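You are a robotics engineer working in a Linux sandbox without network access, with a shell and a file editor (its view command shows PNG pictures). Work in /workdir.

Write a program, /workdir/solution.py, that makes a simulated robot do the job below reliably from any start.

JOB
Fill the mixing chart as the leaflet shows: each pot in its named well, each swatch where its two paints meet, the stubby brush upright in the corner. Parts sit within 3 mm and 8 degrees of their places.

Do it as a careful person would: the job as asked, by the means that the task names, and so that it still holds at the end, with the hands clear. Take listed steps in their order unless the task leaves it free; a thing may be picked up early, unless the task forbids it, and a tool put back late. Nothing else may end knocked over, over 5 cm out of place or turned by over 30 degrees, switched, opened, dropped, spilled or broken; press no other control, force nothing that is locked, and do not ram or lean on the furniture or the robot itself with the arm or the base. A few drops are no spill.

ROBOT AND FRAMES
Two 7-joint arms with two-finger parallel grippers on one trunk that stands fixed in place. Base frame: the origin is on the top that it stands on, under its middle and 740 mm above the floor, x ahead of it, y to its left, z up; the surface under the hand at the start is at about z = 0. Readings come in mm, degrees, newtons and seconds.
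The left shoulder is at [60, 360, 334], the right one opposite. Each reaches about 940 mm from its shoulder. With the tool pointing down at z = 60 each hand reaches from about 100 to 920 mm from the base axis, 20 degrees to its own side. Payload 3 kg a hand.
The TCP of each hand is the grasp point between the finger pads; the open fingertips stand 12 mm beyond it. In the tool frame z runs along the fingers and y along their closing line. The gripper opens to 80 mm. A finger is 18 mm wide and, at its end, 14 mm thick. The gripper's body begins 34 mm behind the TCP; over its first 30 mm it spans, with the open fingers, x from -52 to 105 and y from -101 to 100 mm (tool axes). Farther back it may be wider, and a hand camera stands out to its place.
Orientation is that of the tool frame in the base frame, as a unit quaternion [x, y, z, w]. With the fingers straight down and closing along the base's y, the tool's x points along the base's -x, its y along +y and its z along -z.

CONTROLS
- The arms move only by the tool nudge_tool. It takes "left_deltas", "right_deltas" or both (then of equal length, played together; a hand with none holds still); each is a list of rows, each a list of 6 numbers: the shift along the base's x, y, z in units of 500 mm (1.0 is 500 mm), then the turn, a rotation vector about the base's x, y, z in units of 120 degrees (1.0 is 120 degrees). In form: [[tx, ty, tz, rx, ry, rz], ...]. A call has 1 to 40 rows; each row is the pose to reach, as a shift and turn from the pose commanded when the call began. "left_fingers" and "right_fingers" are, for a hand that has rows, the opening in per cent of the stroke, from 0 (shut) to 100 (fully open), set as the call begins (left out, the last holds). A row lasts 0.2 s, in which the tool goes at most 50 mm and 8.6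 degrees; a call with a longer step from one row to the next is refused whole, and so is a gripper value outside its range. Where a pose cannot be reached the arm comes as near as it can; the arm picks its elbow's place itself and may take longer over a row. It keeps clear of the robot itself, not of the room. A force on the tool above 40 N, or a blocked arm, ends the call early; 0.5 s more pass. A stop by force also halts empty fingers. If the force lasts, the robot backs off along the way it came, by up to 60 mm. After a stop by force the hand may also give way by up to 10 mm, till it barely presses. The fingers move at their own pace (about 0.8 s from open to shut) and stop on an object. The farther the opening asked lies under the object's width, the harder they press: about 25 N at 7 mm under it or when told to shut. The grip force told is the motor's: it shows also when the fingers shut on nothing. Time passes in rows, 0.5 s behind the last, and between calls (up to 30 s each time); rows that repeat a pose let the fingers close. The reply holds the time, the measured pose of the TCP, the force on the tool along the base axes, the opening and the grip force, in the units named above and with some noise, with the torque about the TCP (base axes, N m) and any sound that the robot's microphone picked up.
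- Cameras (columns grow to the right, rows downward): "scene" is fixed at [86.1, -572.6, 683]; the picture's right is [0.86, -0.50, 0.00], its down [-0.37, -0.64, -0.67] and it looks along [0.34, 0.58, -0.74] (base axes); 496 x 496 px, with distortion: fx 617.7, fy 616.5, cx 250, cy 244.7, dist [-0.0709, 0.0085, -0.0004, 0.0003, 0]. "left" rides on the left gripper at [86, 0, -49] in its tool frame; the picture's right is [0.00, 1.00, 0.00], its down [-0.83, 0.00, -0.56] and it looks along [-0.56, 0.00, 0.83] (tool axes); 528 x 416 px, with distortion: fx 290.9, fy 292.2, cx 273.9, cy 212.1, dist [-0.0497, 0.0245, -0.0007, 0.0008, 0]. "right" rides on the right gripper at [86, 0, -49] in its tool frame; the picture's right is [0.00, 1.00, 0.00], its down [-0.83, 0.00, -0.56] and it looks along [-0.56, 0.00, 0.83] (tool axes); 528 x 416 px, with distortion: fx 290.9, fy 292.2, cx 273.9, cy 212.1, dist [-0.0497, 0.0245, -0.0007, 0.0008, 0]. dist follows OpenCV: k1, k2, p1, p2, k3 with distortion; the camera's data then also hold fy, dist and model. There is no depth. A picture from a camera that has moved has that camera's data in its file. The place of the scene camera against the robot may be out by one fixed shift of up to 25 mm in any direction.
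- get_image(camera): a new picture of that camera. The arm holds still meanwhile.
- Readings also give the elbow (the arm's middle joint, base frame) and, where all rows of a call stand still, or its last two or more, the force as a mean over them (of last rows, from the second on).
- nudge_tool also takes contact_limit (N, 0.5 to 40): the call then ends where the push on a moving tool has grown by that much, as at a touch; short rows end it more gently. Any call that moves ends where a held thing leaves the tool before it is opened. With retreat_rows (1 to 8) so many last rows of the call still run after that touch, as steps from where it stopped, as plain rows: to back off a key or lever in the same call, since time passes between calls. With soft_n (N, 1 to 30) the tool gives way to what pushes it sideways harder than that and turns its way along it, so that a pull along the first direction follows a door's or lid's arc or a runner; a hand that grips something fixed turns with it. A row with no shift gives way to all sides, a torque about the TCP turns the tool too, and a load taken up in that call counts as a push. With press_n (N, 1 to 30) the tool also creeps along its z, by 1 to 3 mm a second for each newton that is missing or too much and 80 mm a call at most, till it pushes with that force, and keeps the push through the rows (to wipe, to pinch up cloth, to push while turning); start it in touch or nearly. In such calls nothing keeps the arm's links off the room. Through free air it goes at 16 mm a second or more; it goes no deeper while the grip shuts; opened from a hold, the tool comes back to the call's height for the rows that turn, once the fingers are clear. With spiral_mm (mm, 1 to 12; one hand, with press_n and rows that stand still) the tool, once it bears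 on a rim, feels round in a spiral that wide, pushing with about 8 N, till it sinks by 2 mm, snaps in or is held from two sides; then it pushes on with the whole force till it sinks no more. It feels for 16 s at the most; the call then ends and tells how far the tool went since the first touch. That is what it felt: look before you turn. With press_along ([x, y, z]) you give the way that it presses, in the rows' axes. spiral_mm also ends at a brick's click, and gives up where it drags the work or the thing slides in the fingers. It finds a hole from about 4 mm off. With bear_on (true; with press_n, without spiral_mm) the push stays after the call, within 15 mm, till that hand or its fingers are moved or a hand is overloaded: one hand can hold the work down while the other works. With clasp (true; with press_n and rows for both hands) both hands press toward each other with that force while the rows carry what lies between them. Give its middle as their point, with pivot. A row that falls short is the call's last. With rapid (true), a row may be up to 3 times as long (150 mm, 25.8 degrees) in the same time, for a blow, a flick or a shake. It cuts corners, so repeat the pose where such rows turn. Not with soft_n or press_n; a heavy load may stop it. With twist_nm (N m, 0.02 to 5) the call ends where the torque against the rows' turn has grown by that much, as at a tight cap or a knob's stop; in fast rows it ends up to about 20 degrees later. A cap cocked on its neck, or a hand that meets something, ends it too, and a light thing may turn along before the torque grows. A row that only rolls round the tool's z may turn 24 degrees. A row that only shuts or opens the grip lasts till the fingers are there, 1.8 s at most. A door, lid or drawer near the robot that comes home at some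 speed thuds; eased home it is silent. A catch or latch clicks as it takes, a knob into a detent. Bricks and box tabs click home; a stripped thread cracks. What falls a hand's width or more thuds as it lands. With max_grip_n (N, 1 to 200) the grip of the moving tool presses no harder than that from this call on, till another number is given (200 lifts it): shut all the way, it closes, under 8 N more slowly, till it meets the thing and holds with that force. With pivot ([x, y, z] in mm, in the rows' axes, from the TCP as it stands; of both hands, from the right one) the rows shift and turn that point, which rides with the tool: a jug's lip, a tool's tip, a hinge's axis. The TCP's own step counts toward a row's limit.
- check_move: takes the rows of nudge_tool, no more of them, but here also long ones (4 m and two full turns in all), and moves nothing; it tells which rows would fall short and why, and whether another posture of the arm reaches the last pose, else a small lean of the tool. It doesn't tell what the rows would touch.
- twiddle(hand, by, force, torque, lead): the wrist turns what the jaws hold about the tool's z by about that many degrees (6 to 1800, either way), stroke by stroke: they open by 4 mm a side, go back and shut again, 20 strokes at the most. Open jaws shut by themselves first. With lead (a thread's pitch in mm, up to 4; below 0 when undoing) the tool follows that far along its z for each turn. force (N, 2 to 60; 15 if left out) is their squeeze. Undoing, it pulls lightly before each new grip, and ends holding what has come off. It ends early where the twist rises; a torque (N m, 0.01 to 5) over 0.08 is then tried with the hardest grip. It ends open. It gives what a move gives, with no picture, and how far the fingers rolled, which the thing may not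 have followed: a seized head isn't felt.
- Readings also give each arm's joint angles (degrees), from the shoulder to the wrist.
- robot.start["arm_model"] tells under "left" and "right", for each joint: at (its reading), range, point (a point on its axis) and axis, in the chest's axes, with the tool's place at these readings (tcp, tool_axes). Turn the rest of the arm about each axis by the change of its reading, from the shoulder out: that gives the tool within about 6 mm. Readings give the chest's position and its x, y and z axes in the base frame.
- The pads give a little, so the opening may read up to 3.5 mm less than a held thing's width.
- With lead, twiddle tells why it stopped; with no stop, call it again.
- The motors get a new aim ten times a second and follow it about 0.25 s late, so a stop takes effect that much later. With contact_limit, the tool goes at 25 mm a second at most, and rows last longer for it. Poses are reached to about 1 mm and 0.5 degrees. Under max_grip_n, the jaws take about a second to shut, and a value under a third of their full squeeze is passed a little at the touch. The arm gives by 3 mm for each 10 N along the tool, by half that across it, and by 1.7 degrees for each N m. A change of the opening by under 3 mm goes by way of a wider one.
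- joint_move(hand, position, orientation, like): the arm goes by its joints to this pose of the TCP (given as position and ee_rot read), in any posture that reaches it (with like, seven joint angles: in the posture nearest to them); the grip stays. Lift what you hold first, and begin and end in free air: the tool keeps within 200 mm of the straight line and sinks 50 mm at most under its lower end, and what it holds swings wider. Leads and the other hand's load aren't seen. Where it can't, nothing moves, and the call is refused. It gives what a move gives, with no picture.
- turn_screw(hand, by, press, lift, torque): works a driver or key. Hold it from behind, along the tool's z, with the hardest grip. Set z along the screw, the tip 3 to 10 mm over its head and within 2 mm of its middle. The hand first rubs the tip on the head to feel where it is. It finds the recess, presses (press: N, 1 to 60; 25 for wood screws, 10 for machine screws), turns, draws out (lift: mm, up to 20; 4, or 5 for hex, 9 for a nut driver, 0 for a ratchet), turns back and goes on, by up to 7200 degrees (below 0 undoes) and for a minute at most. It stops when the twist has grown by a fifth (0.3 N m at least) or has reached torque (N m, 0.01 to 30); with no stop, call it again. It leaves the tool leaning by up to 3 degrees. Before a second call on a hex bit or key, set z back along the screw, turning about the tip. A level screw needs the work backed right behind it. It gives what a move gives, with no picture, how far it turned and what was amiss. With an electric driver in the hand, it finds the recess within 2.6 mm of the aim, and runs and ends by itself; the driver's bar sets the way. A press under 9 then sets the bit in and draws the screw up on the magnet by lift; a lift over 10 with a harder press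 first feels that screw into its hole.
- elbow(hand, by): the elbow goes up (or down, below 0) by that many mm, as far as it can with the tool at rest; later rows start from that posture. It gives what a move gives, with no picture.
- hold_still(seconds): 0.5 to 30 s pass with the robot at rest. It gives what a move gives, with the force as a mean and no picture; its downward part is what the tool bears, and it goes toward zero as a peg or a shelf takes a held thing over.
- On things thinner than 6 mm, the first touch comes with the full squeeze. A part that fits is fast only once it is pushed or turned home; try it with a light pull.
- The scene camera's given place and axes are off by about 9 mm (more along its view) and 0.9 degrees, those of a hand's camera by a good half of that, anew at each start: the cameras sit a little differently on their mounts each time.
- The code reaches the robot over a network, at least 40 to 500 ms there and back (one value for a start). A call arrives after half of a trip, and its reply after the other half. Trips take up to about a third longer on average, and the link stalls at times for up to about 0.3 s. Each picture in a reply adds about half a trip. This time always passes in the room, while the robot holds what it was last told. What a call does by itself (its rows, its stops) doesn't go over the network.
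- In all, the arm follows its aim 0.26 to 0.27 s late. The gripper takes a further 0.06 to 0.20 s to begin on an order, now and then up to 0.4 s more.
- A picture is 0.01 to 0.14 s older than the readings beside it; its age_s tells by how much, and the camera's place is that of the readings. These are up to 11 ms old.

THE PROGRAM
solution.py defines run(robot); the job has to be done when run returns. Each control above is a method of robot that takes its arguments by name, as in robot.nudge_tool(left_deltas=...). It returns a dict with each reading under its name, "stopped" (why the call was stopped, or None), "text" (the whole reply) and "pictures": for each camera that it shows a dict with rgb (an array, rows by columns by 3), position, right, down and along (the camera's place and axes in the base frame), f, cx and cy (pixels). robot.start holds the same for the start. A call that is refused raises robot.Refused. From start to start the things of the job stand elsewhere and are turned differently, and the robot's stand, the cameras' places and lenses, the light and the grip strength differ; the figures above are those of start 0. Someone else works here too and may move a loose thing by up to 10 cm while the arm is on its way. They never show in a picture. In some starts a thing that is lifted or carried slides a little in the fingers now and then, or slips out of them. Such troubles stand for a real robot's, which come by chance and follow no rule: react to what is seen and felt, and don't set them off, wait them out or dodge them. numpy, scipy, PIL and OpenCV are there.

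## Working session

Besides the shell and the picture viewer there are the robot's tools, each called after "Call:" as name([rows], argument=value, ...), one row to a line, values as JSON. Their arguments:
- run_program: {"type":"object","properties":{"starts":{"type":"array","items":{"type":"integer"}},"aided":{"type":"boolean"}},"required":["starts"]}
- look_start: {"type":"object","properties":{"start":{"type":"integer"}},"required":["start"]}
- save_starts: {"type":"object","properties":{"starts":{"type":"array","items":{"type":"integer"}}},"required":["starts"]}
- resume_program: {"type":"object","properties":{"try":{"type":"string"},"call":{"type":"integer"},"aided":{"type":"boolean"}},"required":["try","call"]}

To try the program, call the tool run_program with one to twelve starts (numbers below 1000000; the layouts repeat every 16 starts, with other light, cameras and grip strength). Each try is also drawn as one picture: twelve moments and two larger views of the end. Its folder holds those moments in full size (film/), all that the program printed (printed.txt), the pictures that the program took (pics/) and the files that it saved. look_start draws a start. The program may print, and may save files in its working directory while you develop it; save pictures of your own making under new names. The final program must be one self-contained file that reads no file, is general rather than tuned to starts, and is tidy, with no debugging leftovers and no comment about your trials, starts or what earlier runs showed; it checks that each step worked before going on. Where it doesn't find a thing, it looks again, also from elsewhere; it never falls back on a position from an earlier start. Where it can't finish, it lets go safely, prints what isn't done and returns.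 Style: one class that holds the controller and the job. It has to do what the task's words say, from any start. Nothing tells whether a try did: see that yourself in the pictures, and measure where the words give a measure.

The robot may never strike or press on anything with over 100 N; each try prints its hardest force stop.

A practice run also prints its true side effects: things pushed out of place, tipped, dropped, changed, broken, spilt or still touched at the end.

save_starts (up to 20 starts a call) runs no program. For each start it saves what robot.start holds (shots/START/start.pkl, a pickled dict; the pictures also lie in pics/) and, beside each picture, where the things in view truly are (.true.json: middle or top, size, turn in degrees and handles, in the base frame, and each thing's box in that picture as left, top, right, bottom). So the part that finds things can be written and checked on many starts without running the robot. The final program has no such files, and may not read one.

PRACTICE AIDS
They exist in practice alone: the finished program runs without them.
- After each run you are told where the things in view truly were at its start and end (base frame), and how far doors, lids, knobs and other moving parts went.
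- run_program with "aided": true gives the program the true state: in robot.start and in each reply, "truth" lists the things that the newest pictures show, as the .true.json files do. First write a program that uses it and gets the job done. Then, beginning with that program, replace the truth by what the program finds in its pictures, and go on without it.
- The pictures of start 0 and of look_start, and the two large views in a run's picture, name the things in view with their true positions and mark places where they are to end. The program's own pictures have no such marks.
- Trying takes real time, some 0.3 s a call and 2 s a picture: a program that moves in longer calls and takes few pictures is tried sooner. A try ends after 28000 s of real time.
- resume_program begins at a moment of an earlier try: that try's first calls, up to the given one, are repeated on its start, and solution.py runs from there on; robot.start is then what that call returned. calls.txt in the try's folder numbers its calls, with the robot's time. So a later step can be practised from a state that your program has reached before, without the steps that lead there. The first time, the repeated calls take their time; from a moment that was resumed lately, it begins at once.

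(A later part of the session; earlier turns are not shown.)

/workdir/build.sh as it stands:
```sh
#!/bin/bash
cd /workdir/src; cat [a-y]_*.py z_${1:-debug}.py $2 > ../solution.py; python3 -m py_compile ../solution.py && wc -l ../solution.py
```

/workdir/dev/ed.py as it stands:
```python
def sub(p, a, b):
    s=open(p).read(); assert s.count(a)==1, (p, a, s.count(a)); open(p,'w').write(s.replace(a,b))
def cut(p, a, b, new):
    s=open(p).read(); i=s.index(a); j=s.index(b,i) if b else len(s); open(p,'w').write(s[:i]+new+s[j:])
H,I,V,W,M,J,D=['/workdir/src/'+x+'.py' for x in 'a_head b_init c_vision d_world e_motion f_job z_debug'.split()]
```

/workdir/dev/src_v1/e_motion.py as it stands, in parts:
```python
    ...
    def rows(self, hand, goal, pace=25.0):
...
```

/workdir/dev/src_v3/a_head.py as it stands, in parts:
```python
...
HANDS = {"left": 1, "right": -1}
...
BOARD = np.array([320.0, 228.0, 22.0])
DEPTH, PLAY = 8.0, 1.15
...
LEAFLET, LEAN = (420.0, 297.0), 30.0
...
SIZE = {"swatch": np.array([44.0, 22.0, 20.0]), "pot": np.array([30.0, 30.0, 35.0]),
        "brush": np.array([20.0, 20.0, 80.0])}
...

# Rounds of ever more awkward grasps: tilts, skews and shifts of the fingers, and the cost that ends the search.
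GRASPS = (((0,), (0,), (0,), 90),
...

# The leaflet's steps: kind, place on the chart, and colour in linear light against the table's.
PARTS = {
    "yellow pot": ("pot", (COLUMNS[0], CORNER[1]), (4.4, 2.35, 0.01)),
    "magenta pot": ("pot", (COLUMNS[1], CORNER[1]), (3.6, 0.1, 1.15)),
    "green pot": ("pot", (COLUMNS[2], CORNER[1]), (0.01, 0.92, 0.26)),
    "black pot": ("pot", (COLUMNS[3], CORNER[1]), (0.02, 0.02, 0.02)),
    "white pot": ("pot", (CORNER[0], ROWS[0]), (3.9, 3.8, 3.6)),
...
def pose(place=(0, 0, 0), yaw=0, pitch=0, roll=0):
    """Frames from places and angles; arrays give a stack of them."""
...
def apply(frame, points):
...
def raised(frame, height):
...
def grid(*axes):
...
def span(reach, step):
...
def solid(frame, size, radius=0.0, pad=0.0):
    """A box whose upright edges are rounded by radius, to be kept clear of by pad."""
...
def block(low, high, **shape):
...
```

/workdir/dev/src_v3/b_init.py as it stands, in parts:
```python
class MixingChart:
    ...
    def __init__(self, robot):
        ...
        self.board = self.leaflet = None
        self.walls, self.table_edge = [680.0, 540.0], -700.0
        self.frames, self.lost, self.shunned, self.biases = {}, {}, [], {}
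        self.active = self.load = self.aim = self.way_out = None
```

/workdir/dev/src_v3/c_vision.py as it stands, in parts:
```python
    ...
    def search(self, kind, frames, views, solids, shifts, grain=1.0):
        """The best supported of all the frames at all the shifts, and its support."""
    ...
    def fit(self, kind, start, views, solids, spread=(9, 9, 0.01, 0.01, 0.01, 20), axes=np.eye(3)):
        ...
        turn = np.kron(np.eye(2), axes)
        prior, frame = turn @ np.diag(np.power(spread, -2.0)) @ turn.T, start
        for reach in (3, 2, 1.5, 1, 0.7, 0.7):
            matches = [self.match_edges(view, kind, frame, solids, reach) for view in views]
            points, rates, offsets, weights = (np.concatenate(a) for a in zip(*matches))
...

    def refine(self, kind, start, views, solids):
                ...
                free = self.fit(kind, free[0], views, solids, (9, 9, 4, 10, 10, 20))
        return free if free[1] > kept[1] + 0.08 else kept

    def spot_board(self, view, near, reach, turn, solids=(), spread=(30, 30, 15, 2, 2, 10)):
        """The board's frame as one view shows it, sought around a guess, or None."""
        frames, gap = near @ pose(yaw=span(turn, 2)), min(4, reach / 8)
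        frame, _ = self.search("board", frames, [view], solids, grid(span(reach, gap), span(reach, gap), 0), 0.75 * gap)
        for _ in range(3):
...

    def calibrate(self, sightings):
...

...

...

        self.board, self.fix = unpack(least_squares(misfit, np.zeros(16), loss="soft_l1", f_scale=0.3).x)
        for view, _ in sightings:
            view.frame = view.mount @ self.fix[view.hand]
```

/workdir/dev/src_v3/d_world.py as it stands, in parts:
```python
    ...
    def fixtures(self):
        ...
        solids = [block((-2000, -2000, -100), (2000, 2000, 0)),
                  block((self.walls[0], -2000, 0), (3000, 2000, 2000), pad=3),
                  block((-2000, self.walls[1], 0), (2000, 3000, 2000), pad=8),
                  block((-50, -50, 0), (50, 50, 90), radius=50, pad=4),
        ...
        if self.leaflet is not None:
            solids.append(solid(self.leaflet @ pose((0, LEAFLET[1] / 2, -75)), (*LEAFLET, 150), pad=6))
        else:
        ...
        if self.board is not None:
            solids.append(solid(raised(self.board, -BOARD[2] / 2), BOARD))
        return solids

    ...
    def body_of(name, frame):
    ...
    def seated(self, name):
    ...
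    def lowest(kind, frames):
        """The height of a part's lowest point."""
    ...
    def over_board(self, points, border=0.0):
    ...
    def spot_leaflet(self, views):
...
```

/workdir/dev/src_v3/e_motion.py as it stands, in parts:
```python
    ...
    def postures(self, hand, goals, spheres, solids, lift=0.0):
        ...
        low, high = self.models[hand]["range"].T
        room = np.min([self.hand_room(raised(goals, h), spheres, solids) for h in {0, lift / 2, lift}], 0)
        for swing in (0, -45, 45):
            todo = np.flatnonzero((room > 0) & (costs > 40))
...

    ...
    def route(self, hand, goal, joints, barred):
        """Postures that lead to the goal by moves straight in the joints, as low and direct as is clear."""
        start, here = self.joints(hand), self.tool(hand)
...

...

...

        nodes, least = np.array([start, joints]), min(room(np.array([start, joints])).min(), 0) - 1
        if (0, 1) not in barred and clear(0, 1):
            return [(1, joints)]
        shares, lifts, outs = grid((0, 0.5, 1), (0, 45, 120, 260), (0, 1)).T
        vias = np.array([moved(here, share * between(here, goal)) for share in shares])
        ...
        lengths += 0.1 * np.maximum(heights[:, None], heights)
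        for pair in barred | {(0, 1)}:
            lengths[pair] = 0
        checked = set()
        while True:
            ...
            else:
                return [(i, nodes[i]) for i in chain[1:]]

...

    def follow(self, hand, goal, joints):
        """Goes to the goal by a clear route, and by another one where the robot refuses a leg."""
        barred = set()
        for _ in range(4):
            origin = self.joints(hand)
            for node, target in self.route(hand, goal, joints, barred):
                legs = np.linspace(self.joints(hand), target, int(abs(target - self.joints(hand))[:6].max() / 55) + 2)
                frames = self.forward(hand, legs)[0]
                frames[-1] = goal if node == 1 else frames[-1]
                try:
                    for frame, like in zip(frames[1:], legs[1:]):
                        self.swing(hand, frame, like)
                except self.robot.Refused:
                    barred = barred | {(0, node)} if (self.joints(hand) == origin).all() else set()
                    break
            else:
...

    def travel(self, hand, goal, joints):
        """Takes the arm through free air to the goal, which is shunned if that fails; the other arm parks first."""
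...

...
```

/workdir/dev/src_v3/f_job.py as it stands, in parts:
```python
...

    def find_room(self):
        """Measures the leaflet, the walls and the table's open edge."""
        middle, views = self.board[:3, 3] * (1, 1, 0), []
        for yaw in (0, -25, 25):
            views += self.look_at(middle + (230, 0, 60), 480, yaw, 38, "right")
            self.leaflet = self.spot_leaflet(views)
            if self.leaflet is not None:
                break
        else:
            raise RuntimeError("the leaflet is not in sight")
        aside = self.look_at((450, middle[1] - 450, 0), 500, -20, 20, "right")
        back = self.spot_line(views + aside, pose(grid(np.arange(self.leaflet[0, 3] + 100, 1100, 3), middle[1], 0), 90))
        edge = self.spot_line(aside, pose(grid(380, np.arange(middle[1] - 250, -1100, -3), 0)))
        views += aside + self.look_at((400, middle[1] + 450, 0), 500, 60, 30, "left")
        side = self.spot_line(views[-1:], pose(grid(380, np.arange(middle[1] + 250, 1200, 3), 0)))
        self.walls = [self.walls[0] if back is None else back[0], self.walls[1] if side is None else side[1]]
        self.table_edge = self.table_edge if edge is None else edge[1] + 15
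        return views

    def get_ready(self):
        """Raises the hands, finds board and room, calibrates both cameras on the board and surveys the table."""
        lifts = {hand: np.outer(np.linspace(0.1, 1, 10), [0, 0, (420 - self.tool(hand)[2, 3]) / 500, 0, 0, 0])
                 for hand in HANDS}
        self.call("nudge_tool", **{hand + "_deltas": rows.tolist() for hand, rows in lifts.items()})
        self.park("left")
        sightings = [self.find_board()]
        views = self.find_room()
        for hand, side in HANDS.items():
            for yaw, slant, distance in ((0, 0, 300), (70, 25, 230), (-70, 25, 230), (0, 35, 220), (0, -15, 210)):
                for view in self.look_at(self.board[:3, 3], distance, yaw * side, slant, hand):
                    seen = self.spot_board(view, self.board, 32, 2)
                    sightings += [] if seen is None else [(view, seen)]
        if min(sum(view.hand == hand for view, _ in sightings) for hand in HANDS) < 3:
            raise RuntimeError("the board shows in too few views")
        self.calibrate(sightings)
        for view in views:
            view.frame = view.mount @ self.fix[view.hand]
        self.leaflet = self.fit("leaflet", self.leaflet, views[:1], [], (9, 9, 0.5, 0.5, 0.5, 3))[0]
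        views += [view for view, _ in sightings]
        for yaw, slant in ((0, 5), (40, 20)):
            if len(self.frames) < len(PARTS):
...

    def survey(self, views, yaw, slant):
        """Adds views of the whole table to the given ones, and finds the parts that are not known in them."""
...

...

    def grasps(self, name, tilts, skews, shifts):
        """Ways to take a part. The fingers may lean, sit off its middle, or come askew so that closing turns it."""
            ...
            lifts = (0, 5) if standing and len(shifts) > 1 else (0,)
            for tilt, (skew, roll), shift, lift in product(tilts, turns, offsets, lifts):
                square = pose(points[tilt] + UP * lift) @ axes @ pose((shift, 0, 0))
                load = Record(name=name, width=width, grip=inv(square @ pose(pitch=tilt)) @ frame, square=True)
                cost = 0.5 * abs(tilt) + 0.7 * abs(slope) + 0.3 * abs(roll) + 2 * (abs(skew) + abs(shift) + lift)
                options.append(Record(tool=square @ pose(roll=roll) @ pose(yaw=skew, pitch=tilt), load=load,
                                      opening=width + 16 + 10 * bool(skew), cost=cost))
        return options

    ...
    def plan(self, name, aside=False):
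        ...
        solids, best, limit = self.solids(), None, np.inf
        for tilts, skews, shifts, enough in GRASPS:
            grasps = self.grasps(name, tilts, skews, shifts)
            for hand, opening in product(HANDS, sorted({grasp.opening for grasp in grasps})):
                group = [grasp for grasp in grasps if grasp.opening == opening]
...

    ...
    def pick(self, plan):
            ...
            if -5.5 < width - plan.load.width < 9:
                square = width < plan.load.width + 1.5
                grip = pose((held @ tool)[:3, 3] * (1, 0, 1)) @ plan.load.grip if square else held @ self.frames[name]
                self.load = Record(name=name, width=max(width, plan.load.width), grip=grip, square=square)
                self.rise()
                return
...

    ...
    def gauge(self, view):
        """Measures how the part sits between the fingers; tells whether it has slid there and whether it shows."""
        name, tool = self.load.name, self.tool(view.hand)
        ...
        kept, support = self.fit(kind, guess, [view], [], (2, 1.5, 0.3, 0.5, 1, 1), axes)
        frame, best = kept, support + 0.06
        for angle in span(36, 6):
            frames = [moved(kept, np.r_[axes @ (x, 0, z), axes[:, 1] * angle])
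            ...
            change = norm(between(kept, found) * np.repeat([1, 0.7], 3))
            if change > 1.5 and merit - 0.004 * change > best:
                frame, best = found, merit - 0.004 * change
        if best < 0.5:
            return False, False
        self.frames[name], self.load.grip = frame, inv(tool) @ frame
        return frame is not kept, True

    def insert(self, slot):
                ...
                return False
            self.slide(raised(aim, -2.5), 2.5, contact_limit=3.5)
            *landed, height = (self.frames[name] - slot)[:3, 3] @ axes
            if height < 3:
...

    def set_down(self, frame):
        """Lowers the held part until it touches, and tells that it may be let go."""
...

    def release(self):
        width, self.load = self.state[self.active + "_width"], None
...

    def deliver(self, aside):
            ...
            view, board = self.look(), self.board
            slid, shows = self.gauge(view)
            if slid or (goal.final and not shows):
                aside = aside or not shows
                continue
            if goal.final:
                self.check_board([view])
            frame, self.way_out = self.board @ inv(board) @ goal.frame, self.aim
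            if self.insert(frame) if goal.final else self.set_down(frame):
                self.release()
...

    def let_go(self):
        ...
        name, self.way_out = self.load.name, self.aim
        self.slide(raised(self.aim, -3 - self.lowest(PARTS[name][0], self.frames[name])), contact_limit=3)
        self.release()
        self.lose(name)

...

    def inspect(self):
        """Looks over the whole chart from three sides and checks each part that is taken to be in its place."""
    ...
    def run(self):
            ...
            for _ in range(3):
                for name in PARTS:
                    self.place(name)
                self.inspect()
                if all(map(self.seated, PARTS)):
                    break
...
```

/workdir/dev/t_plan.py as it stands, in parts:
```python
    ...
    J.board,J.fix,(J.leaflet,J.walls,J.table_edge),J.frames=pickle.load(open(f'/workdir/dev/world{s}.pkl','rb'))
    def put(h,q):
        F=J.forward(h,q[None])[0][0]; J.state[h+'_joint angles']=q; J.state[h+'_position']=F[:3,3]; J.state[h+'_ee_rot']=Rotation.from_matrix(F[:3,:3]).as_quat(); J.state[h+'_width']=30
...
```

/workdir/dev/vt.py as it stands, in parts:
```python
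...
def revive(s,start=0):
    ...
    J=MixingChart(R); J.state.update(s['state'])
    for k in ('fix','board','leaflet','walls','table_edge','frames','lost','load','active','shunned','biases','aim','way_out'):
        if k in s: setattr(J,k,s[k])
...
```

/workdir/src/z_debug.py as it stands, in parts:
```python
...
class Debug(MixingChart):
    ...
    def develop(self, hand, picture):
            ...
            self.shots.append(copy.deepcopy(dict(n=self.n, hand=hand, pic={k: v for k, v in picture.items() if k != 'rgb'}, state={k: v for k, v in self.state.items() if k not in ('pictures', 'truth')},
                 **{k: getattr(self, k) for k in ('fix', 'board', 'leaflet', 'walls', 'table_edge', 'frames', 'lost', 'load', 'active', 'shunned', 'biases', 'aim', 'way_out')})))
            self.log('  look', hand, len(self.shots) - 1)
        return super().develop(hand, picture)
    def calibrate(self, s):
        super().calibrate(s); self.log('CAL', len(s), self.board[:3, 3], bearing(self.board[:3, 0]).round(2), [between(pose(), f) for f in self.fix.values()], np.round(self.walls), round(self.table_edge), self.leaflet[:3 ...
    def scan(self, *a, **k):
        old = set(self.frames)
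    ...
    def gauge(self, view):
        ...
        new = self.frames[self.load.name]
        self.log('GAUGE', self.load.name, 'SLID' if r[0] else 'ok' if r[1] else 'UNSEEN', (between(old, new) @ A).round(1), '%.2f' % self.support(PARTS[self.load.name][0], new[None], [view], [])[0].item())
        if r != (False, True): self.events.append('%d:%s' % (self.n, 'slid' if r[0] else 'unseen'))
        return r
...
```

```bash
cd /workdir; show(){ echo "=== $1 $2-$3"; awk -v a=$2 -v b=$3 '$1>=a && $1<=b' runs/015_start$1/log.txt | grep -v -E "$4" | cut -c1-5,19-${5:-200}; }; X="  fingers 80|REFUSED|  track"; show 19 480 503 "$X" 170; show 27 206 216 "  sl|$X" 170;  show 27 248 275 "  jm|  sl|$X" 170; grep -h "INSERT.*False" -B14 runs/015_start*/log.txt | grep -E "GAUGE|peck|INSERT|STOP" | cut -c1-170; cat > /tmp/b3.py <<'EOF'
exec(open('/workdir/dev/vt.py').read())
ims=[]
for run,i in (('015_start23',94),('015_start19',82),('015_start19',83),('015_start27',None)):
    S=shots_of(run)
    if i is None: i=next(k for k,s in enumerate(S) if s['n']>=214)
    J,v=revive(S[i],int(run.split('start')[1])%16)
    ims.append(overlay(J,v,[('board',J.board)],scale=1.5,solids=[J.body_of(*x) for x in J.frames.items()]))
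sheet(ims,2)
EOF
python3 /tmp/b3.py
```

```text
=== 19 480-503
 480   sl [221.2   8.3  85.6] err [-0.17 -1.11  0.18  0.02 -0.06 -0.1 ]  F [0.2, -0.3, 0.0] dq 10.0 w 30.1 
 482   look right 79
 482 BOARD [-0.07 -0.01  0.02] 0.88 dz 0.06
 482 TRACK brown swatch seated ok [ 0.46  0.01  0.    0.    0.   -0.12] sup 0.83
 482 PLAN maroon swatch [ 177. -281.   10.] [ 0. -0.  1.] ('right', '[ 176.9 -280.5   23.8] y66 t54', 60, 'layover', False)
 483   jm right [ 176.5 -280.4   74. ] y66 t54 err 0.4 dq 1.0 [ 51.   7.  -2. 166. -15.  60.  -3.] w 30.1 arm [10.] 
 484   fingers 60.0 60.2 0.1 F [0.2, 0.2, 0.0]
 486   look right 80
 486 TRACK maroon swatch loose ok [-0.31 -0.36 -0.    0.   -0.    0.21] sup 0.81
 487   sl [ 176.6 -280.9   73.8] err [ 0.05 -0.23  0.06  0.06  0.21 -0.14]  F [-0.2, 0.3, 0.3] dq 0.0 w 60.2 
 488   sl [ 176.6 -280.9   23.8] err [-0.05  0.27  0.56  0.06  0.21 -0.14] 5 F [-0.5, 0.1, 0.1] dq 13.0 w 60.2 
 489   fingers 0 43.5 32.3 F [-0.3, 0.1, 0.4]
 490   sl [ 176.5 -280.8   73.8] err [ 0.96  0.    0.46 -0.1  -0.18  0.08]  F [0.2, 0.1, 0.3] dq 13.0 w 43.5 
 491   jm right [ 300.2 -242.5   73.8] y36 t54 err 0.5 dq 1.0 [ 30.  19.  -1. 142.  -5.  72.  -2.] w 43.5 arm [46.] 
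 493   look right 81
 493 GAUGE maroon swatch SLID [ -1.9   0.1 -16.1   0.   -2.5   0.1] 0.77
 494   jm right [218.6 -54.5 104.8] y0 t52 err 0.9 dq 1.0 [ 38.  15.   8. 142.  35.  68.  19.] w 43.5 arm [51.] 
 496   look right 82
 496 GAUGE maroon swatch ok [ 0.8 -0.9  0.  -0.   0.  -0.1] 0.67
 496 BOARD [-0.88 -0.39  0.02] 0.73 dz -0.07
 497   sl [219.  -56.6  65.6] err [ 0.15  0.36 -0.03 -0.11  0.02  0.03] 6 F [0.1, 0.9, -0.1] dq 6.0 w 43.5 
 498   sl [219.  -56.6  51.6] err [-0.15 -0.34 -0.03 -0.11  0.02  0.03] 3.5 F [0.2, -0.3, -0.3] dq 2.0 w 43.5 
 498   peck [-0.59  0.64 -2.53] [-0.2  0.3 -0.3]
 498 INSERT maroon swatch right True 1 [-0.59  0.64 -2.53] [218.8 -56.9  51.6] y0 t52
 499   fingers 52.0 52.7 0.0 F [1.0, -0.6, -0.1]
 500   sl [218.9 -56.6 104.3] err [ 0.29 -0.35  0.9  -0.08 -0.14  0.02]  F [0.4, 0.2, 0.1] dq 9.0 w 52.7 
 502   look right 83
 502 BOARD [-0.18  0.12  0.03] 0.68 dz -0.02
 502 TRACK maroon swatch seated LOST [-1.26  0.7   4.96 -3.2  -3.45 -0.15] sup 0.41
 502 SEEK maroon swatch
 503   jm right [250.4 -54.5 144.1] y-0 t29 err 0.2 dq 9.0 [ 40.  -0.   9. 150.  27.  54.  29.] w 52.7 arm [57.] 
=== 27 206-216
 206   jm left [551.1 446.9 121.9] y75 t40 err 0.2 dq 0.0 [-29.  24.   9. 120.  32.  64.  34.] w 29.0 arm [41.] 
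 207   jm left [268.7 295.6  89.7] y-15 t40 err 0.6 dq 4.0 [ 13.   2.   4. 161.   1.  57.   0.] w 29.0 arm [56.] 
 209   look left 41
 209 GAUGE red pot ok [ 1.7 -1.2 -0.1 -0.3 -0.6 -0. ] 0.84
 209 BOARD [-0.17  0.19 -0.02] 0.51 dz -0.05
 211   peck [0.15 0.08 1.01] [-0.66  0.13  0.5 ]
 211 INSERT red pot left True 1 [0.15 0.08 1.01] [269.6 294.4  41.4] y-15 t39
 212   fingers 37.5 38.1 0.1 F [0.2, 0.2, 0.0]
 215   look left 42
 215 BOARD [0.   0.06 0.02] 0.52 dz -0.15
 215 TRACK red pot seated LOST [-2.36  0.06 -0.72  0.51  8.19  0.53] sup 0.77
 215 SEEK red pot
 216   jm left [297.  295.8 143.6] y-0 t29 err 0.1 dq 2.0 [ 14. -14.  -2. 164.   6.  58.   7.] w 38.1 arm [51.] 
=== 27 248-275
 248   look left 49
 248 BOARD [ 0.18 -0.1  -0.  ] 0.66 dz 0.07
 248 SCAN (0.45,) {} {'red pot': ([265.0, 297.0, 30.0], 0.97)} missing []
 248 PLAN red pot [265. 297.  30.] [-0.24  0.09  0.97] ('right', '[266.8 296.3  37.9] y171 t0', 46, 'final', False)
 252   fingers 46.0 46.1 0.1 F [0.2, 0.1, -0.1]
 254   look right 50
 254 TRACK red pot loose ok [ 2.18 -0.72 -0.   -0.   -0.   -0.76] sup 0.59
 257   fingers 0 29.2 27.2 F [0.4, 0.5, -0.6]
 261   look right 51
 261 GAUGE red pot SLID [  2.5   0.2   2.1  -0.  -14.7  -0.1] 0.70
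 264   look right 52
 264 GAUGE red pot ok [-0.6 -0.1  0.1 -0.4  0.  -0. ] 0.77
 264 BOARD [-0.34 -0.3  -0.01] 0.93 dz -0.05
 266   peck [ 0.58  0.09 -0.42] [-0.41 -0.01 -0.7 ]
 266 INSERT red pot right True 1 [ 0.58  0.09 -0.42] [268.4 295.4  38.2] y165 t0
 267   fingers 37.7 38.2 0.0 F [-0.2, -0.1, -0.1]
 270   look right 53
 270 BOARD [ 0.24 -0.14 -0.03] 0.92 dz 0.02
 270 TRACK red pot seated ok [ 0.91 -0.13  0.    0.    0.    0.  ] sup 0.79
 270 PLAN cream swatch [379. -24.  10.] [ 0. -0.  1.] ('right', '[378.8 -24.5  21.5] y82 t0', 60, 'final', False)
 272   fingers 60.0 60.2 0.1 F [0.0, -0.4, -0.6]
 274   look right 54
 274 TRACK cream swatch loose ok [ 0.33  0.   -0.    0.   -0.   -0.4 ] sup 0.90
 304  577.6  1283 GAUGE white pot ok [ 0.6  0.6 -0.1 -0.1 -0.5 -0. ] 0.80
 306  582.5  1290   peck [ 0.69 -0.75 12.92] [0.69 0.4  1.6 ]
 308  584.4  1293   peck [ 0.15  0.2  12.92] [ 0.35 -0.61  1.1 ]
 309  585.5  1295 INSERT white pot right False 2 [ 0.11  0.06 12.92] [368.9 294.4  52.9] y60 t-1
 432  871.0  2117 GAUGE pale pink swatch ok [ 0.4  0.1  0.1 -0.   0.4  0.1] 0.83
 434  875.6  2124   peck [-0.28 -0.33  7.12] [ 0.  -0.6  1. ]
 436  877.8  2128   peck [ 0.82 -0.48  8.52] [-0.2 -0.2 -0.1]
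 438  879.8  2131   peck [-1.98 -0.28  8.42] [-1.1 -0.5  1.1]
 440  881.9  2135   peck [0.69 0.7  8.62] [ 0.4 -0.2  0.9]
 441  898.8  2163 INSERT pale pink swatch right False 4 [-2.55 -0.34  7.72] [368.6 173.3  47.8] y90 t-27
```

View /workdir/pics/m.png

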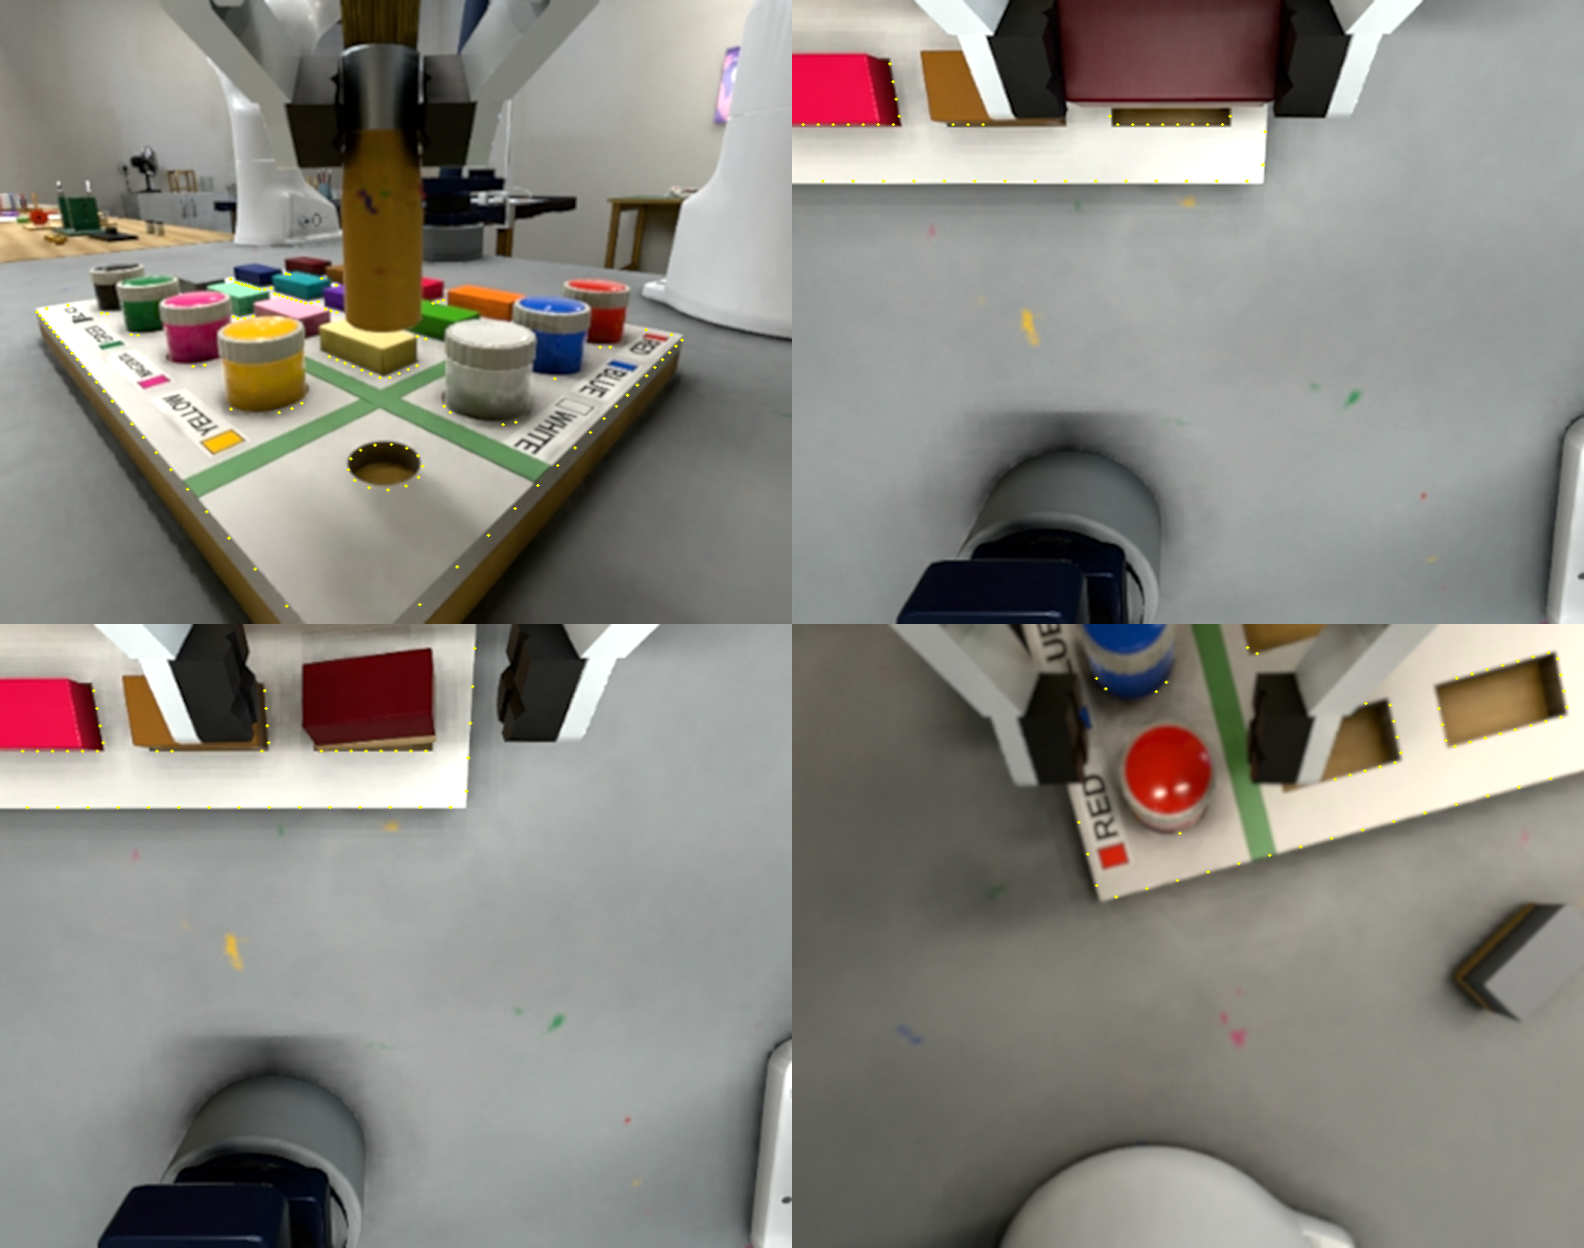

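```bash
cd /workdir; python3 - <<'EOF'
import glob,re,numpy as np,collections
H=[];F=collections.defaultdict(list)
for f in glob.glob('runs/015_start*/log.txt'):
    L=open(f).read().split('\n'); first=None
    for i,l in enumerate(L):
        if ' peck ' in l:
            v=[float(x) for x in re.search(r'peck \[([^\]]*)\]',l).group(1).split()]
            H.append((v[2],'stopped' in L[i-1]))
        m=re.search(r'INSERT (.*) (left|right) True (\d) \[([^\]]*)\].* y(-?\d+) t(-?\d+)',l)
        if m: F[(m.group(1).split()[-1],m.group(2))].append([int(m.group(3)),*map(float,m.group(4).split()),int(m.group(6))])
H=np.array(H); lo=H[H[:,0]<3]
print(len(lo),'no stop:',np.sort(lo[lo[:,1]==0,0]),'stop pct',np.percentile(lo[lo[:,1]==1,0],[0,5,50,95,100]).round(1))
print('rim',np.percentile(H[H[:,0]>=3,0],[0,2,5,50,95,100]).round(1))
for k,v in F.items():
    v=np.array(v); s=v[v[:,0]==4]; print(k,len(v),'first',(v[:,0]==1).mean().round(2),'4+',len(s),s[:,1:3].mean(0).round(2) if len(s) else '',s[:,1:3].std(0).round(2) if len(s) else '')
EOF
grep -h "GAUGE" runs/015_start*/log.txt | grep -v " ok " | cut -c19-; grep -h "TRACK.*seated" runs/015_start*/log.txt | awk '{print $NF}' | sort -n | awk '{a[NR]=$1} END{print a[1],a[2],a[3],a[int(NR*.02)],a[int(NR*.1)],a[int(NR/2)],NR}'; grep -h "TRACK.*loose" runs/015_start*/log.txt | awk '{print $NF}' | sort -n | head -12 | tr '\n' ' '; grep -h "BOARD" runs/015_start*/log.txt | awk '{print $(NF-2)}' | sort -n | head -14 | tr '\n' ' '; grep -h "NAMES" runs/015_start*/log.txt | cut -c19- | sort | uniq -c
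```

```text
212 no stop: [-2.53] stop pct [-0.8 -0.3  0.1  1.2  2.9]
rim [ 3.   5.6  6.1  6.9  8.1 12.9]
('pot', 'left') 63 first 0.52 4+ 8 [0.15 0.21] [0.93 0.67]
('swatch', 'right') 106 first 0.63 4+ 13 [-0.04 -0.18] [0.6  0.61]
('swatch', 'left') 40 first 0.48 4+ 13 [-0.46  0.12] [0.77 0.37]
('brush', 'left') 10 first 0.7 4+ 1 [-0.03 -0.31] [0. 0.]
('pot', 'right') 22 first 0.59 4+ 4 [0.45 0.2 ] [0.25 0.36]
('brush', 'right') 2 first 0.5 4+ 1 [-0.41 -0.57] [0. 0.]
GAUGE white pot SLID [ -0.4   0.2 -12.7  -0.1  -1.2  -0. ] 0.66
GAUGE cream swatch SLID [-0.7  0.6 -2.3  0.1  2.2  0.1] 0.89
GAUGE teal swatch SLID [-1.6 -0.9 -2.8  0.1  0.1  0.2] 0.79
GAUGE grey swatch SLID [-0.8  1.  -2.7  0.  -1.2  0.8] 0.77
GAUGE maroon swatch SLID [-0.2  0.7 -2.2  0.1  0.4  0.7] 0.76
GAUGE pale pink swatch SLID [-4.9  1.7  3.4 -0.2 30.9  0.2] 0.60
GAUGE maroon swatch SLID [ -1.9   0.1 -16.1   0.   -2.5   0.1] 0.77
GAUGE maroon swatch UNSEEN [0. 0. 0. 0. 0. 0.] 0.18
GAUGE navy swatch SLID [-2.4 -0.7 -1.7  0.1  2.3 -0.2] 0.82
GAUGE maroon swatch SLID [ 1.8  0.6 -1.9 -0.   1.2 -0.1] 0.86
GAUGE orange swatch SLID [-1.6 -0.2 -4.4  0.  -3.   0.5] 0.79
GAUGE brown swatch SLID [-0.1  0.7 -2.3 -0.   1.5 -0.2] 0.80
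GAUGE brush SLID [-2.1 -0.3  2.6  0.   1.2 -0. ] 0.61
GAUGE leaf green swatch SLID [-1.4  0.5 -2.9  0.  -0.7 -0.1] 0.84
GAUGE cream swatch SLID [-0.3 -0.4 -3.1  0.  -0.9  0.2] 0.87
GAUGE black pot SLID [-2.7  0.1 -4.8 -0.  -2.  -0. ] 0.67
GAUGE pale pink swatch SLID [ 1.4 -0.4 -2.6  0.1 -5.9  0. ] 0.78
GAUGE mint swatch SLID [ 0.2 -0.1 -1.1 -0.  -1.1  0.1] 0.77
GAUGE crimson swatch SLID [-0.4 -0.4 -4.6  0.   3.4 -0.1] 0.82
GAUGE red pot SLID [  2.5   0.2   2.1  -0.  -14.7  -0.1] 0.70
0.35 0.37 0.37 0.46 0.57 0.75 503
0.03 0.08 0.12 0.15 0.15 0.16 0.28 0.49 0.53 0.59 0.65 0.66 0.12 0.15 0.16 0.25 0.28 0.43 0.51 0.52 0.53 0.57 0.61 0.61 0.62 0.63      25 NAMES []
```

```bash
cd /workdir; cat > /tmp/e3.py <<'EOF'
exec(open('/workdir/dev/ed.py').read())
# room after calibration
sub(I, '''        self.walls, self.table_edge = [680.0, 540.0], -700.0
''', '''        self.walls, self.table_edge, self.margin = [680.0, 540.0], -700.0, 25.0
''')
sub(W, '''                  block((self.walls[0], -2000, 0), (3000, 2000, 2000), pad=3),
                  block((-2000, self.walls[1], 0), (2000, 3000, 2000), pad=8),''',
'''                  block((self.walls[0], -2000, 0), (3000, 2000, 2000), pad=self.margin),
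                  block((-2000, self.walls[1], 0), (2000, 3000, 2000), pad=self.margin + 5),''')
sub(W, "(*LEAFLET, 150), pad=6))", "(*LEAFLET, 150), pad=self.margin))")
sub(W, "solids.append(solid(raised(self.board, -BOARD[2] / 2), BOARD))", "solids.append(solid(raised(self.board, -BOARD[2] / 2), BOARD + (5, 5, 0)))")
cut(J, "    def find_room(self)", "    def survey(self", '''    def find_room(self):
        """Finds the leaflet, and gives the views ahead, to the right and to the left from which the room is measured."""
        middle, ahead = self.board[:3, 3] * (1, 1, 0), []
        for yaw in (0, -25, 25):
            ahead += self.look_at(middle + (230, 0, 60), 480, yaw, 38, "right")
            self.leaflet = self.spot_leaflet(ahead)
            if self.leaflet is not None:
                return (ahead, self.look_at((450, middle[1] - 450, 0), 500, -20, 20, "right"),
                        self.look_at((400, middle[1] + 450, 0), 500, 60, 30, "left"))
        raise RuntimeError("the leaflet is not in sight")

    def measure_room(self, ahead, right, left):
        """Measures the leaflet, the walls behind it and to the left, and the table's open edge on the right."""
        leaflet, middle = self.spot_leaflet(ahead), self.board[1, 3]
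        self.leaflet = self.leaflet if leaflet is None else leaflet
        back = self.spot_line(ahead + right, pose(grid(np.arange(self.leaflet[0, 3] + 100, 1100, 2), middle, 0), 90))
        edge = self.spot_line(right, pose(grid(380, np.arange(middle - 250, -1100, -3), 0)))
        side = self.spot_line(left, pose(grid(380, np.arange(middle + 250, 1200, 3), 0)))
        self.walls = [self.walls[0] if back is None else back[0], self.walls[1] if side is None else side[1]]
        self.table_edge = self.table_edge if edge is None else edge[1] + 15

    def get_ready(self):
        """Raises the hands, finds board and room, calibrates both cameras on the board and surveys the table."""
        lifts = {hand: np.outer(np.linspace(0.1, 1, 10), [0, 0, (420 - self.tool(hand)[2, 3]) / 500, 0, 0, 0])
                 for hand in HANDS}
        self.call("nudge_tool", **{hand + "_deltas": rows.tolist() for hand, rows in lifts.items()})
        self.park("left")
        sightings, room = [self.find_board()], self.find_room()
        self.measure_room(*room)
        for hand, side in HANDS.items():
            for yaw, slant, distance in ((0, 0, 300), (70, 25, 230), (-70, 25, 230), (0, 35, 220), (0, -15, 210)):
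                for view in self.look_at(self.board[:3, 3], distance, yaw * side, slant, hand):
                    seen = self.spot_board(view, self.board, 32, 2)
                    sightings += [] if seen is None else [(view, seen)]
        if min(sum(view.hand == hand for view, _ in sightings) for hand in HANDS) < 2:
            raise RuntimeError("the board shows in too few views")
        self.calibrate(sightings)
        views = sum(room, []) + [view for view, _ in sightings]
        for view in views:
            view.frame = view.mount @ self.fix[view.hand]
        self.measure_room(*room)
        self.margin = 7.0
        for yaw, slant in ((0, 5), (40, 20)):
            if len(self.frames) < len(PARTS):
                self.survey(views, yaw, slant)
        self.sort_names(views)

''')
sub(V, '''f_scale=0.3).x)
        for view, _ in sightings:
            view.frame = view.mount @ self.fix[view.hand]
''', '''f_scale=0.3).x)
''')

# routes
sub(M, '''        nodes, least = np.array([start, joints]), min(room(np.array([start, joints])).min(), 0) - 1
        if (0, 1) not in barred and clear(0, 1):
            return [(1, joints)]
''', '''        nodes, least = np.array([start, joints]), min(room(np.array([start, joints])).min(), 0) - 1
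        if not barred and clear(0, 1):
            return nodes[1:]
''')
sub(M, '''        for pair in barred | {(0, 1)}:
            lengths[pair] = 0
''', '''        for one, other in barred:
            lengths[np.ix_(abs(nodes - one).max(1) < 18, abs(nodes - other).max(1) < 18)] = 0
''')
sub(M, "                return [(i, nodes[i]) for i in chain[1:]]", "                return nodes[chain[1:]]")
sub(M, '''as low and direct as is clear."""''', '''as low and direct as is clear and not barred."""''')
cut(M, "    def follow(self", "    def travel(self", '''    def follow(self, hand, goal, joints):
        """Goes to the goal by a clear route, and by another one where the robot refuses a leg."""
        barred = []
        for _ in range(4):
            try:
                for target in self.route(hand, goal, joints, barred):
                    start = self.joints(hand)
                    for like in np.linspace(start, target, int(abs(target - start)[:6].max() / 55) + 2)[1:]:
                        self.swing(hand, goal if (like == joints).all() else self.forward(hand, like[None])[0][0], like)
                return
            except self.robot.Refused:
                barred.append((self.joints(hand), target))
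        raise RuntimeError(f"the {hand} arm refuses the way")

''')
sub(M, '''        room = np.min([self.hand_room(raised(goals, h), spheres, solids) for h in {0, lift / 2, lift}], 0)
''', '''        solids = solids + self.other_arm(hand)
        room = np.min([self.hand_room(raised(goals, h), spheres, solids) for h in {0, lift / 2, lift}], 0)
''')

# grasps
cut(H, "# Rounds of ever", "# The leaflet's steps", '''# Rounds of ever more awkward grasps: the fingers' tilts, skews, shifts and gaps, and the cost that ends the search.
GRASPS = (((0,), (0,), (0,), (16,), 90),
          ((-15, 0, 15, 28), (0,), (0,), (16, 10), 90),
          ((-28, 40, 48, 54), (0,), (0,), (16,), 300),
          ((0, -20, 20, 40, 48, 54, 60), (0, -8, 8, -16, 16, -28, 28), (0, -9, 9), (10,), 0))

''')
sub(J, "def grasps(self, name, tilts, skews, shifts):", "def grasps(self, name, tilts, skews, shifts, gaps):")
sub(J, "for tilt, (skew, roll), shift, lift in product(tilts, turns, offsets, lifts):", "for tilt, (skew, roll), shift, lift, gap in product(tilts, turns, offsets, lifts, gaps):")
sub(J, "opening=width + 16 + 10 * bool(skew), cost=cost))", "opening=width + gap + 16 * bool(skew), cost=cost + 3 * (16 - gap)))")
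sub(J, '''        for tilts, skews, shifts, enough in GRASPS:
            grasps = self.grasps(name, tilts, skews, shifts)
''', '''        for *variants, enough in GRASPS:
            grasps = self.grasps(name, *variants)
''')

# insertion needs a touch
sub(J, '''            self.slide(raised(aim, -2.5), 2.5, contact_limit=3.5)
''', '''            if not self.slide(raised(aim, -2.5), 2.5, contact_limit=3.5):
                self.load.square = False
                return False
''')
cut(J, "    def set_down(self", "    def release(self", '''    def set_down(self):
        """Lowers the held part straight down until it touches; tells whether it did."""
        name = self.load.name
        rest = raised(self.aim, -self.lowest(PARTS[name][0], self.frames[name]))
        return bool(self.slide(raised(rest, 6), contact_limit=4) or self.slide(raised(rest, -20), 2.5, contact_limit=3))

''')
sub(J, "            if self.insert(frame) if goal.final else self.set_down(frame):", "            if self.insert(frame) if goal.final else self.set_down():")
sub(J, '''        self.slide(raised(self.aim, -3 - self.lowest(PARTS[name][0], self.frames[name])), contact_limit=3)
''', '''        self.set_down()
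''')

# gauge: the pads must still be on the part
sub(J, '''        frame, best = kept, support + 0.06
''', '''        frame, best, pads = kept, support + 0.06, apply(tool, grid((-7, 0, 7), 0, (0, 5, 10)))
''')
sub(J, '''            if change > 1.5 and merit - 0.004 * change > best:
''', '''            held = self.distance(pads, [solid(found, SIZE[kind])]).min() < 0
            if held and change > 1.5 and merit - 0.004 * change > best:
''')

# vision
sub(V, '''        prior, frame = turn @ np.diag(np.power(spread, -2.0)) @ turn.T, start
        for reach in (3, 2, 1.5, 1, 0.7, 0.7):
''', '''        prior, frame = turn @ np.diag(np.power(spread, -2.0)) @ turn.T, start
        for reach in (3, 2, 1.5, 1, 0.7, 0.7) if views else ():
''')
sub(V, '''        return free if free[1] > kept[1] + 0.08 else kept
''', '''        floor = BOARD[2] - DEPTH if self.over_board(start[:3, 3]) else 0
        return free if free[1] > kept[1] + 0.08 and self.lowest(kind, free[0]) > floor - 2 else kept
''')
cut(V, '''        frame, _ = self.search("board", frames''', "    def calibrate(self", '''        best, _ = self.search("board", frames, [view], solids, grid(span(reach, gap), span(reach, gap), 0), 0.75 * gap)
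        for frame in (best, near):
            for _ in range(3):
                frame, support = self.fit("board", frame, [view], solids, spread)
            if support > 0.5:
                return frame
        return None

''')

# order
cut(J, "    def inspect(self", "    def inspect(self", '''    def fill(self):
        """Places the parts in the leaflet's order, going back for any that had to make way."""
        given_up = []
        for _ in range(2 * len(PARTS)):
            waiting = [name for name in PARTS if not self.seated(name) and name not in given_up]
            if not waiting:
                return
            self.place(waiting[0])
            if not self.seated(waiting[0]):
                given_up.append(waiting[0])

''')
sub(J, '''                for name in PARTS:
                    self.place(name)
                self.inspect()
''', '''                self.fill()
                self.inspect()
''')
sub(D, "    def scan(self", '''    def measure_room(self, *a):
        super().measure_room(*a); self.log('ROOM', np.round(self.walls), round(self.table_edge), self.leaflet[:3, 3].round())
    def scan(self''')
EOF
python3 /tmp/e3.py && ./build.sh && awk 'length>120{print FILENAME": "FNR": "length}' src/[a-y]_*.py; sed -n '/def route/,/def note_aim/p' src/e_motion.py
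```

```text
1425 ../solution.py
src/e_motion.py: 140: 123
src/f_job.py: 14: 121
    def route(self, hand, goal, joints, barred):
        """Postures that lead to the goal by moves straight in the joints, as low and direct as is clear and not barred."""
        start, here = self.joints(hand), self.tool(hand)
        spheres = self.hand_spheres(self.state[hand + "_width"], self.load)
        solids = self.solids(self.load and self.load.name) + self.other_arm(hand)

        def room(path):
            return np.minimum(self.hand_room(self.forward(hand, path)[0], spheres, solids), self.arm_room(hand, path))

        def clear(i, j):
            shares = np.linspace(0, 1, int(abs(nodes[j] - nodes[i]).max() / 1.5) + 3)[:, None]
            path = nodes[i] + shares * (nodes[j] - nodes[i])
            gaps, out = room(path), np.minimum(abs(path - start).max(1), abs(path - joints).max(1))
            return (gaps > np.minimum(least + 0.5 * out, 10)).all()

        nodes, least = np.array([start, joints]), min(room(np.array([start, joints])).min(), 0) - 1
        if not barred and clear(0, 1):
            return nodes[1:]
        shares, lifts, outs = grid((0, 0.5, 1), (0, 45, 120, 260), (0, 1)).T
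        vias = np.array([moved(here, share * between(here, goal)) for share in shares])
        vias[:, :3, 3] += np.outer(lifts, UP) + np.outer(outs, (1, 1, 0)) * 0.4 * ((340, 0, 0) - vias[:, :3, 3])
        vias, good = self.inverse(hand, vias, start + shares[:, None] * (joints - start))
        vias = np.vstack([vias[good], self.home(hand)[1]])
        nodes = np.vstack([nodes, vias[room(vias) > 10]])
        heights = self.forward(hand, nodes)[0][:, 2, 3]
        lengths = norm((nodes[:, None] - nodes) * (1, 1, 1, 1, 0.6, 0.6, 0.3), axis=-1) + 10
        lengths += 0.1 * np.maximum(heights[:, None], heights)
        for one, other in barred:
            lengths[np.ix_(abs(nodes - one).max(1) < 18, abs(nodes - other).max(1) < 18)] = 0
        checked = set()
        while True:
            before, chain = dijkstra(lengths, indices=0, return_predecessors=True)[1], [1]
            if before[1] < 0:
                raise RuntimeError("no clear way for the arm")
            while chain[0]:
                chain.insert(0, before[chain[0]])
            for pair in zip(chain, chain[1:]):
                if pair not in checked and not clear(*pair):
                    lengths[pair] = 0
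                    break
                checked.add(pair)
            else:
                return nodes[chain[1:]]

    def note_aim(self, goal, stopped):
```

```bash
cd /workdir; cat > /tmp/e4.py <<'EOF'
exec(open('/workdir/dev/ed.py').read())
sub(M, '''"""Postures that lead to the goal by moves straight in the joints, as low and direct as is clear and not barred."""''',
 '''"""Postures that lead to the goal by moves straight in the joints: low, direct, clear and not barred."""''')
sub(J, '''"""Finds the leaflet, and gives the views ahead, to the right and to the left from which the room is measured."""''',
 '''"""Finds the leaflet, and gives the views ahead, to the right and to the left that show the room."""''')
s=open(J).read().replace('load.square','load.sure').replace('square=True','sure=True'); open(J,'w').write(s)
sub(J, '''                square = width < plan.load.width + 1.5
                grip = pose((held @ tool)[:3, 3] * (1, 0, 1)) @ plan.load.grip if square else held @ self.frames[name]
                self.load = Record(name=name, width=max(width, plan.load.width), grip=grip, square=square)
''', '''                sure = width < plan.load.width + 1.5
                grip = pose((held @ tool)[:3, 3] * (1, 0, 1)) @ plan.load.grip if sure else held @ self.frames[name]
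                self.load = Record(name=name, width=max(width, plan.load.width), grip=grip, sure=sure)
''')
sub(J, '''"""Measures how the part sits between the fingers; tells whether it has slid there and whether it shows."""''',
 '''"""Measures how the part sits between the fingers, if it shows; tells whether it has slid there."""''')
sub(J, '''            return False, False
''', '''            self.load.sure = False
            return False
''')
sub(J, "        return frame is not kept, True\n", "        return frame is not kept\n")
sub(J, '''            slid, shows = self.gauge(view)
            if slid or (goal.final and not shows):
                aside = aside or not shows
                continue
''', '''            if self.gauge(view) or (goal.final and not self.load.sure):
                continue
''')
sub(D, "'SLID' if r[0] else 'ok' if r[1] else 'UNSEEN'", "'SLID' if r else 'ok' if self.load.sure else 'UNSURE'")
sub(D, "if r != (False, True): self.events.append('%d:%s' % (self.n, 'slid' if r[0] else 'unseen'))", "if r or not self.load.sure: self.events.append('%d:%s' % (self.n, 'slid' if r else 'unsure'))")
sub(D, "self.load.square", "self.load.sure")
sub(D, "'aim', 'way_out')", "'aim', 'way_out', 'margin')")
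sub('/workdir/dev/vt.py', "'aim','way_out')", "'aim','way_out','margin')")
sub('/workdir/dev/t_plan.py', "    def put(h,q):", "    J.walls=[J.walls[0]+11,J.walls[1]-5]; J.margin=7\n    def put(h,q):")
EOF
python3 /tmp/e4.py && ./build.sh && awk 'length>120{print FILENAME": "FNR": "length}' src/[a-y]_*.py; export OMP_NUM_THREADS=1; (timeout 500 python3 dev/t_plan.py 0 13 14 > /tmp/pa.txt 2>&1 &  timeout 500 python3 dev/t_plan.py 9 12 15 > /tmp/pb.txt 2>&1; wait); cat /tmp/pa.txt /tmp/pb.txt
```

```text
1424 ../solution.py
0 green pot         [208. 465.  17.] left y30 t54 z26 w 46.0 cost 27 slot 1 1 12.5s
0 red pot           [368. 488.  17.] left y15 t40 z26 w 46.0 cost 20 slot 1 1 31.7s
0 leaf green swatch [652. -75.  10.] left y-134 t60 z23 w 70.0 cost 80 [330. 484.  10.] 2 3 14.4s
0 crimson swatch    [ 228. -289.   10.] right y40 t40 z24 w 38.0 cost 20 slot 1 1 23.3s
0 total 205 s vias 6 picks 21
13 grey swatch       [ 225. -292.   10.] right y63 t54 z24 w 38.0 cost 27 slot 1 1 12.2s
13 brown swatch      [ 132. -512.   10.] right y-73 t40 z24 w 38.0 cost 20 slot 1 1 7.3s
13 total 100 s vias 4 picks 20
14 green pot         [211. 400.  17.] left y-15 t54 z26 w 46.0 cost 27 slot 1 2 11.9s
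14 white pot         [457. 507.  17.] left y15 t40 z26 w 46.0 cost 20 slot 2 1 16.0s
14 maroon swatch     [  97. -227.   10.] left y50 t54 z24 w 38.0 cost 27 slot 1 2 7.8s
14 total 131 s vias 11 picks 20
9 yellow pot        [111. 238.  18.] left y-60 t54 z26 w 46.0 cost 27 slot 1 1 10.0s
9 magenta pot       [184. 323.  17.] right y-15 t48 z31 w 40.0 cost 61 slot 1 1 23.0s
9 white pot         [438. 413.  17.] left y-45 t40 z26 w 46.0 cost 20 slot 1 1 24.6s
9 red pot           [ 77. 496.  17.] left y75 t54 z26 w 46.0 cost 27 slot 1 1 10.2s
9 mint swatch       [503. -77.  10.] right y27 t0 z22 w 60.0 cost 0 [ 600. -322.   10.] 1 1 9.0s
9 grey swatch       [ 234. -301.   10.] right y78 t54 z24 w 38.0 cost 27 slot 1 1 22.0s
9 brown swatch      [435. -25.  10.] right y-7 t-0 z22 w 32.0 cost 18 slot 1 2 11.6s
9 total 209 s vias 4 picks 21
12 magenta pot       [657. 289.  17.] left y135 t48 z26 w 46.0 cost 24 slot 2 4 12.2s
12 cream swatch      [103. -16.  10.] right y35 t54 z24 w 48.0 cost 77 [ 300. -445.   10.] 1 1 11.4s
12 orange swatch     [ 220. -258.   10.] right y68 t54 z24 w 60.0 cost 27 slot 1 2 14.8s
12 maroon swatch     [  57. -179.   10.] right y58 t40 z24 w 60.0 cost 20 [ 300. -235.   10.] 2 1 14.3s
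12 total 127 s vias 12 picks 22
15 pale pink swatch  [503. 111.  10.] left y6 t-0 z21 w 60.0 cost 0 [450. 438.  10.] 1 1 5.8s
15 brush             [198. 513.  40.] left y45 t48 z53 w 36.0 cost 24 slot 1 1 9.5s
15 total 127 s vias 8 picks 21
```

```bash
cd /workdir; rm -rf dev/src_v4; cp -r src dev/src_v4
```

```text
(no output)
```

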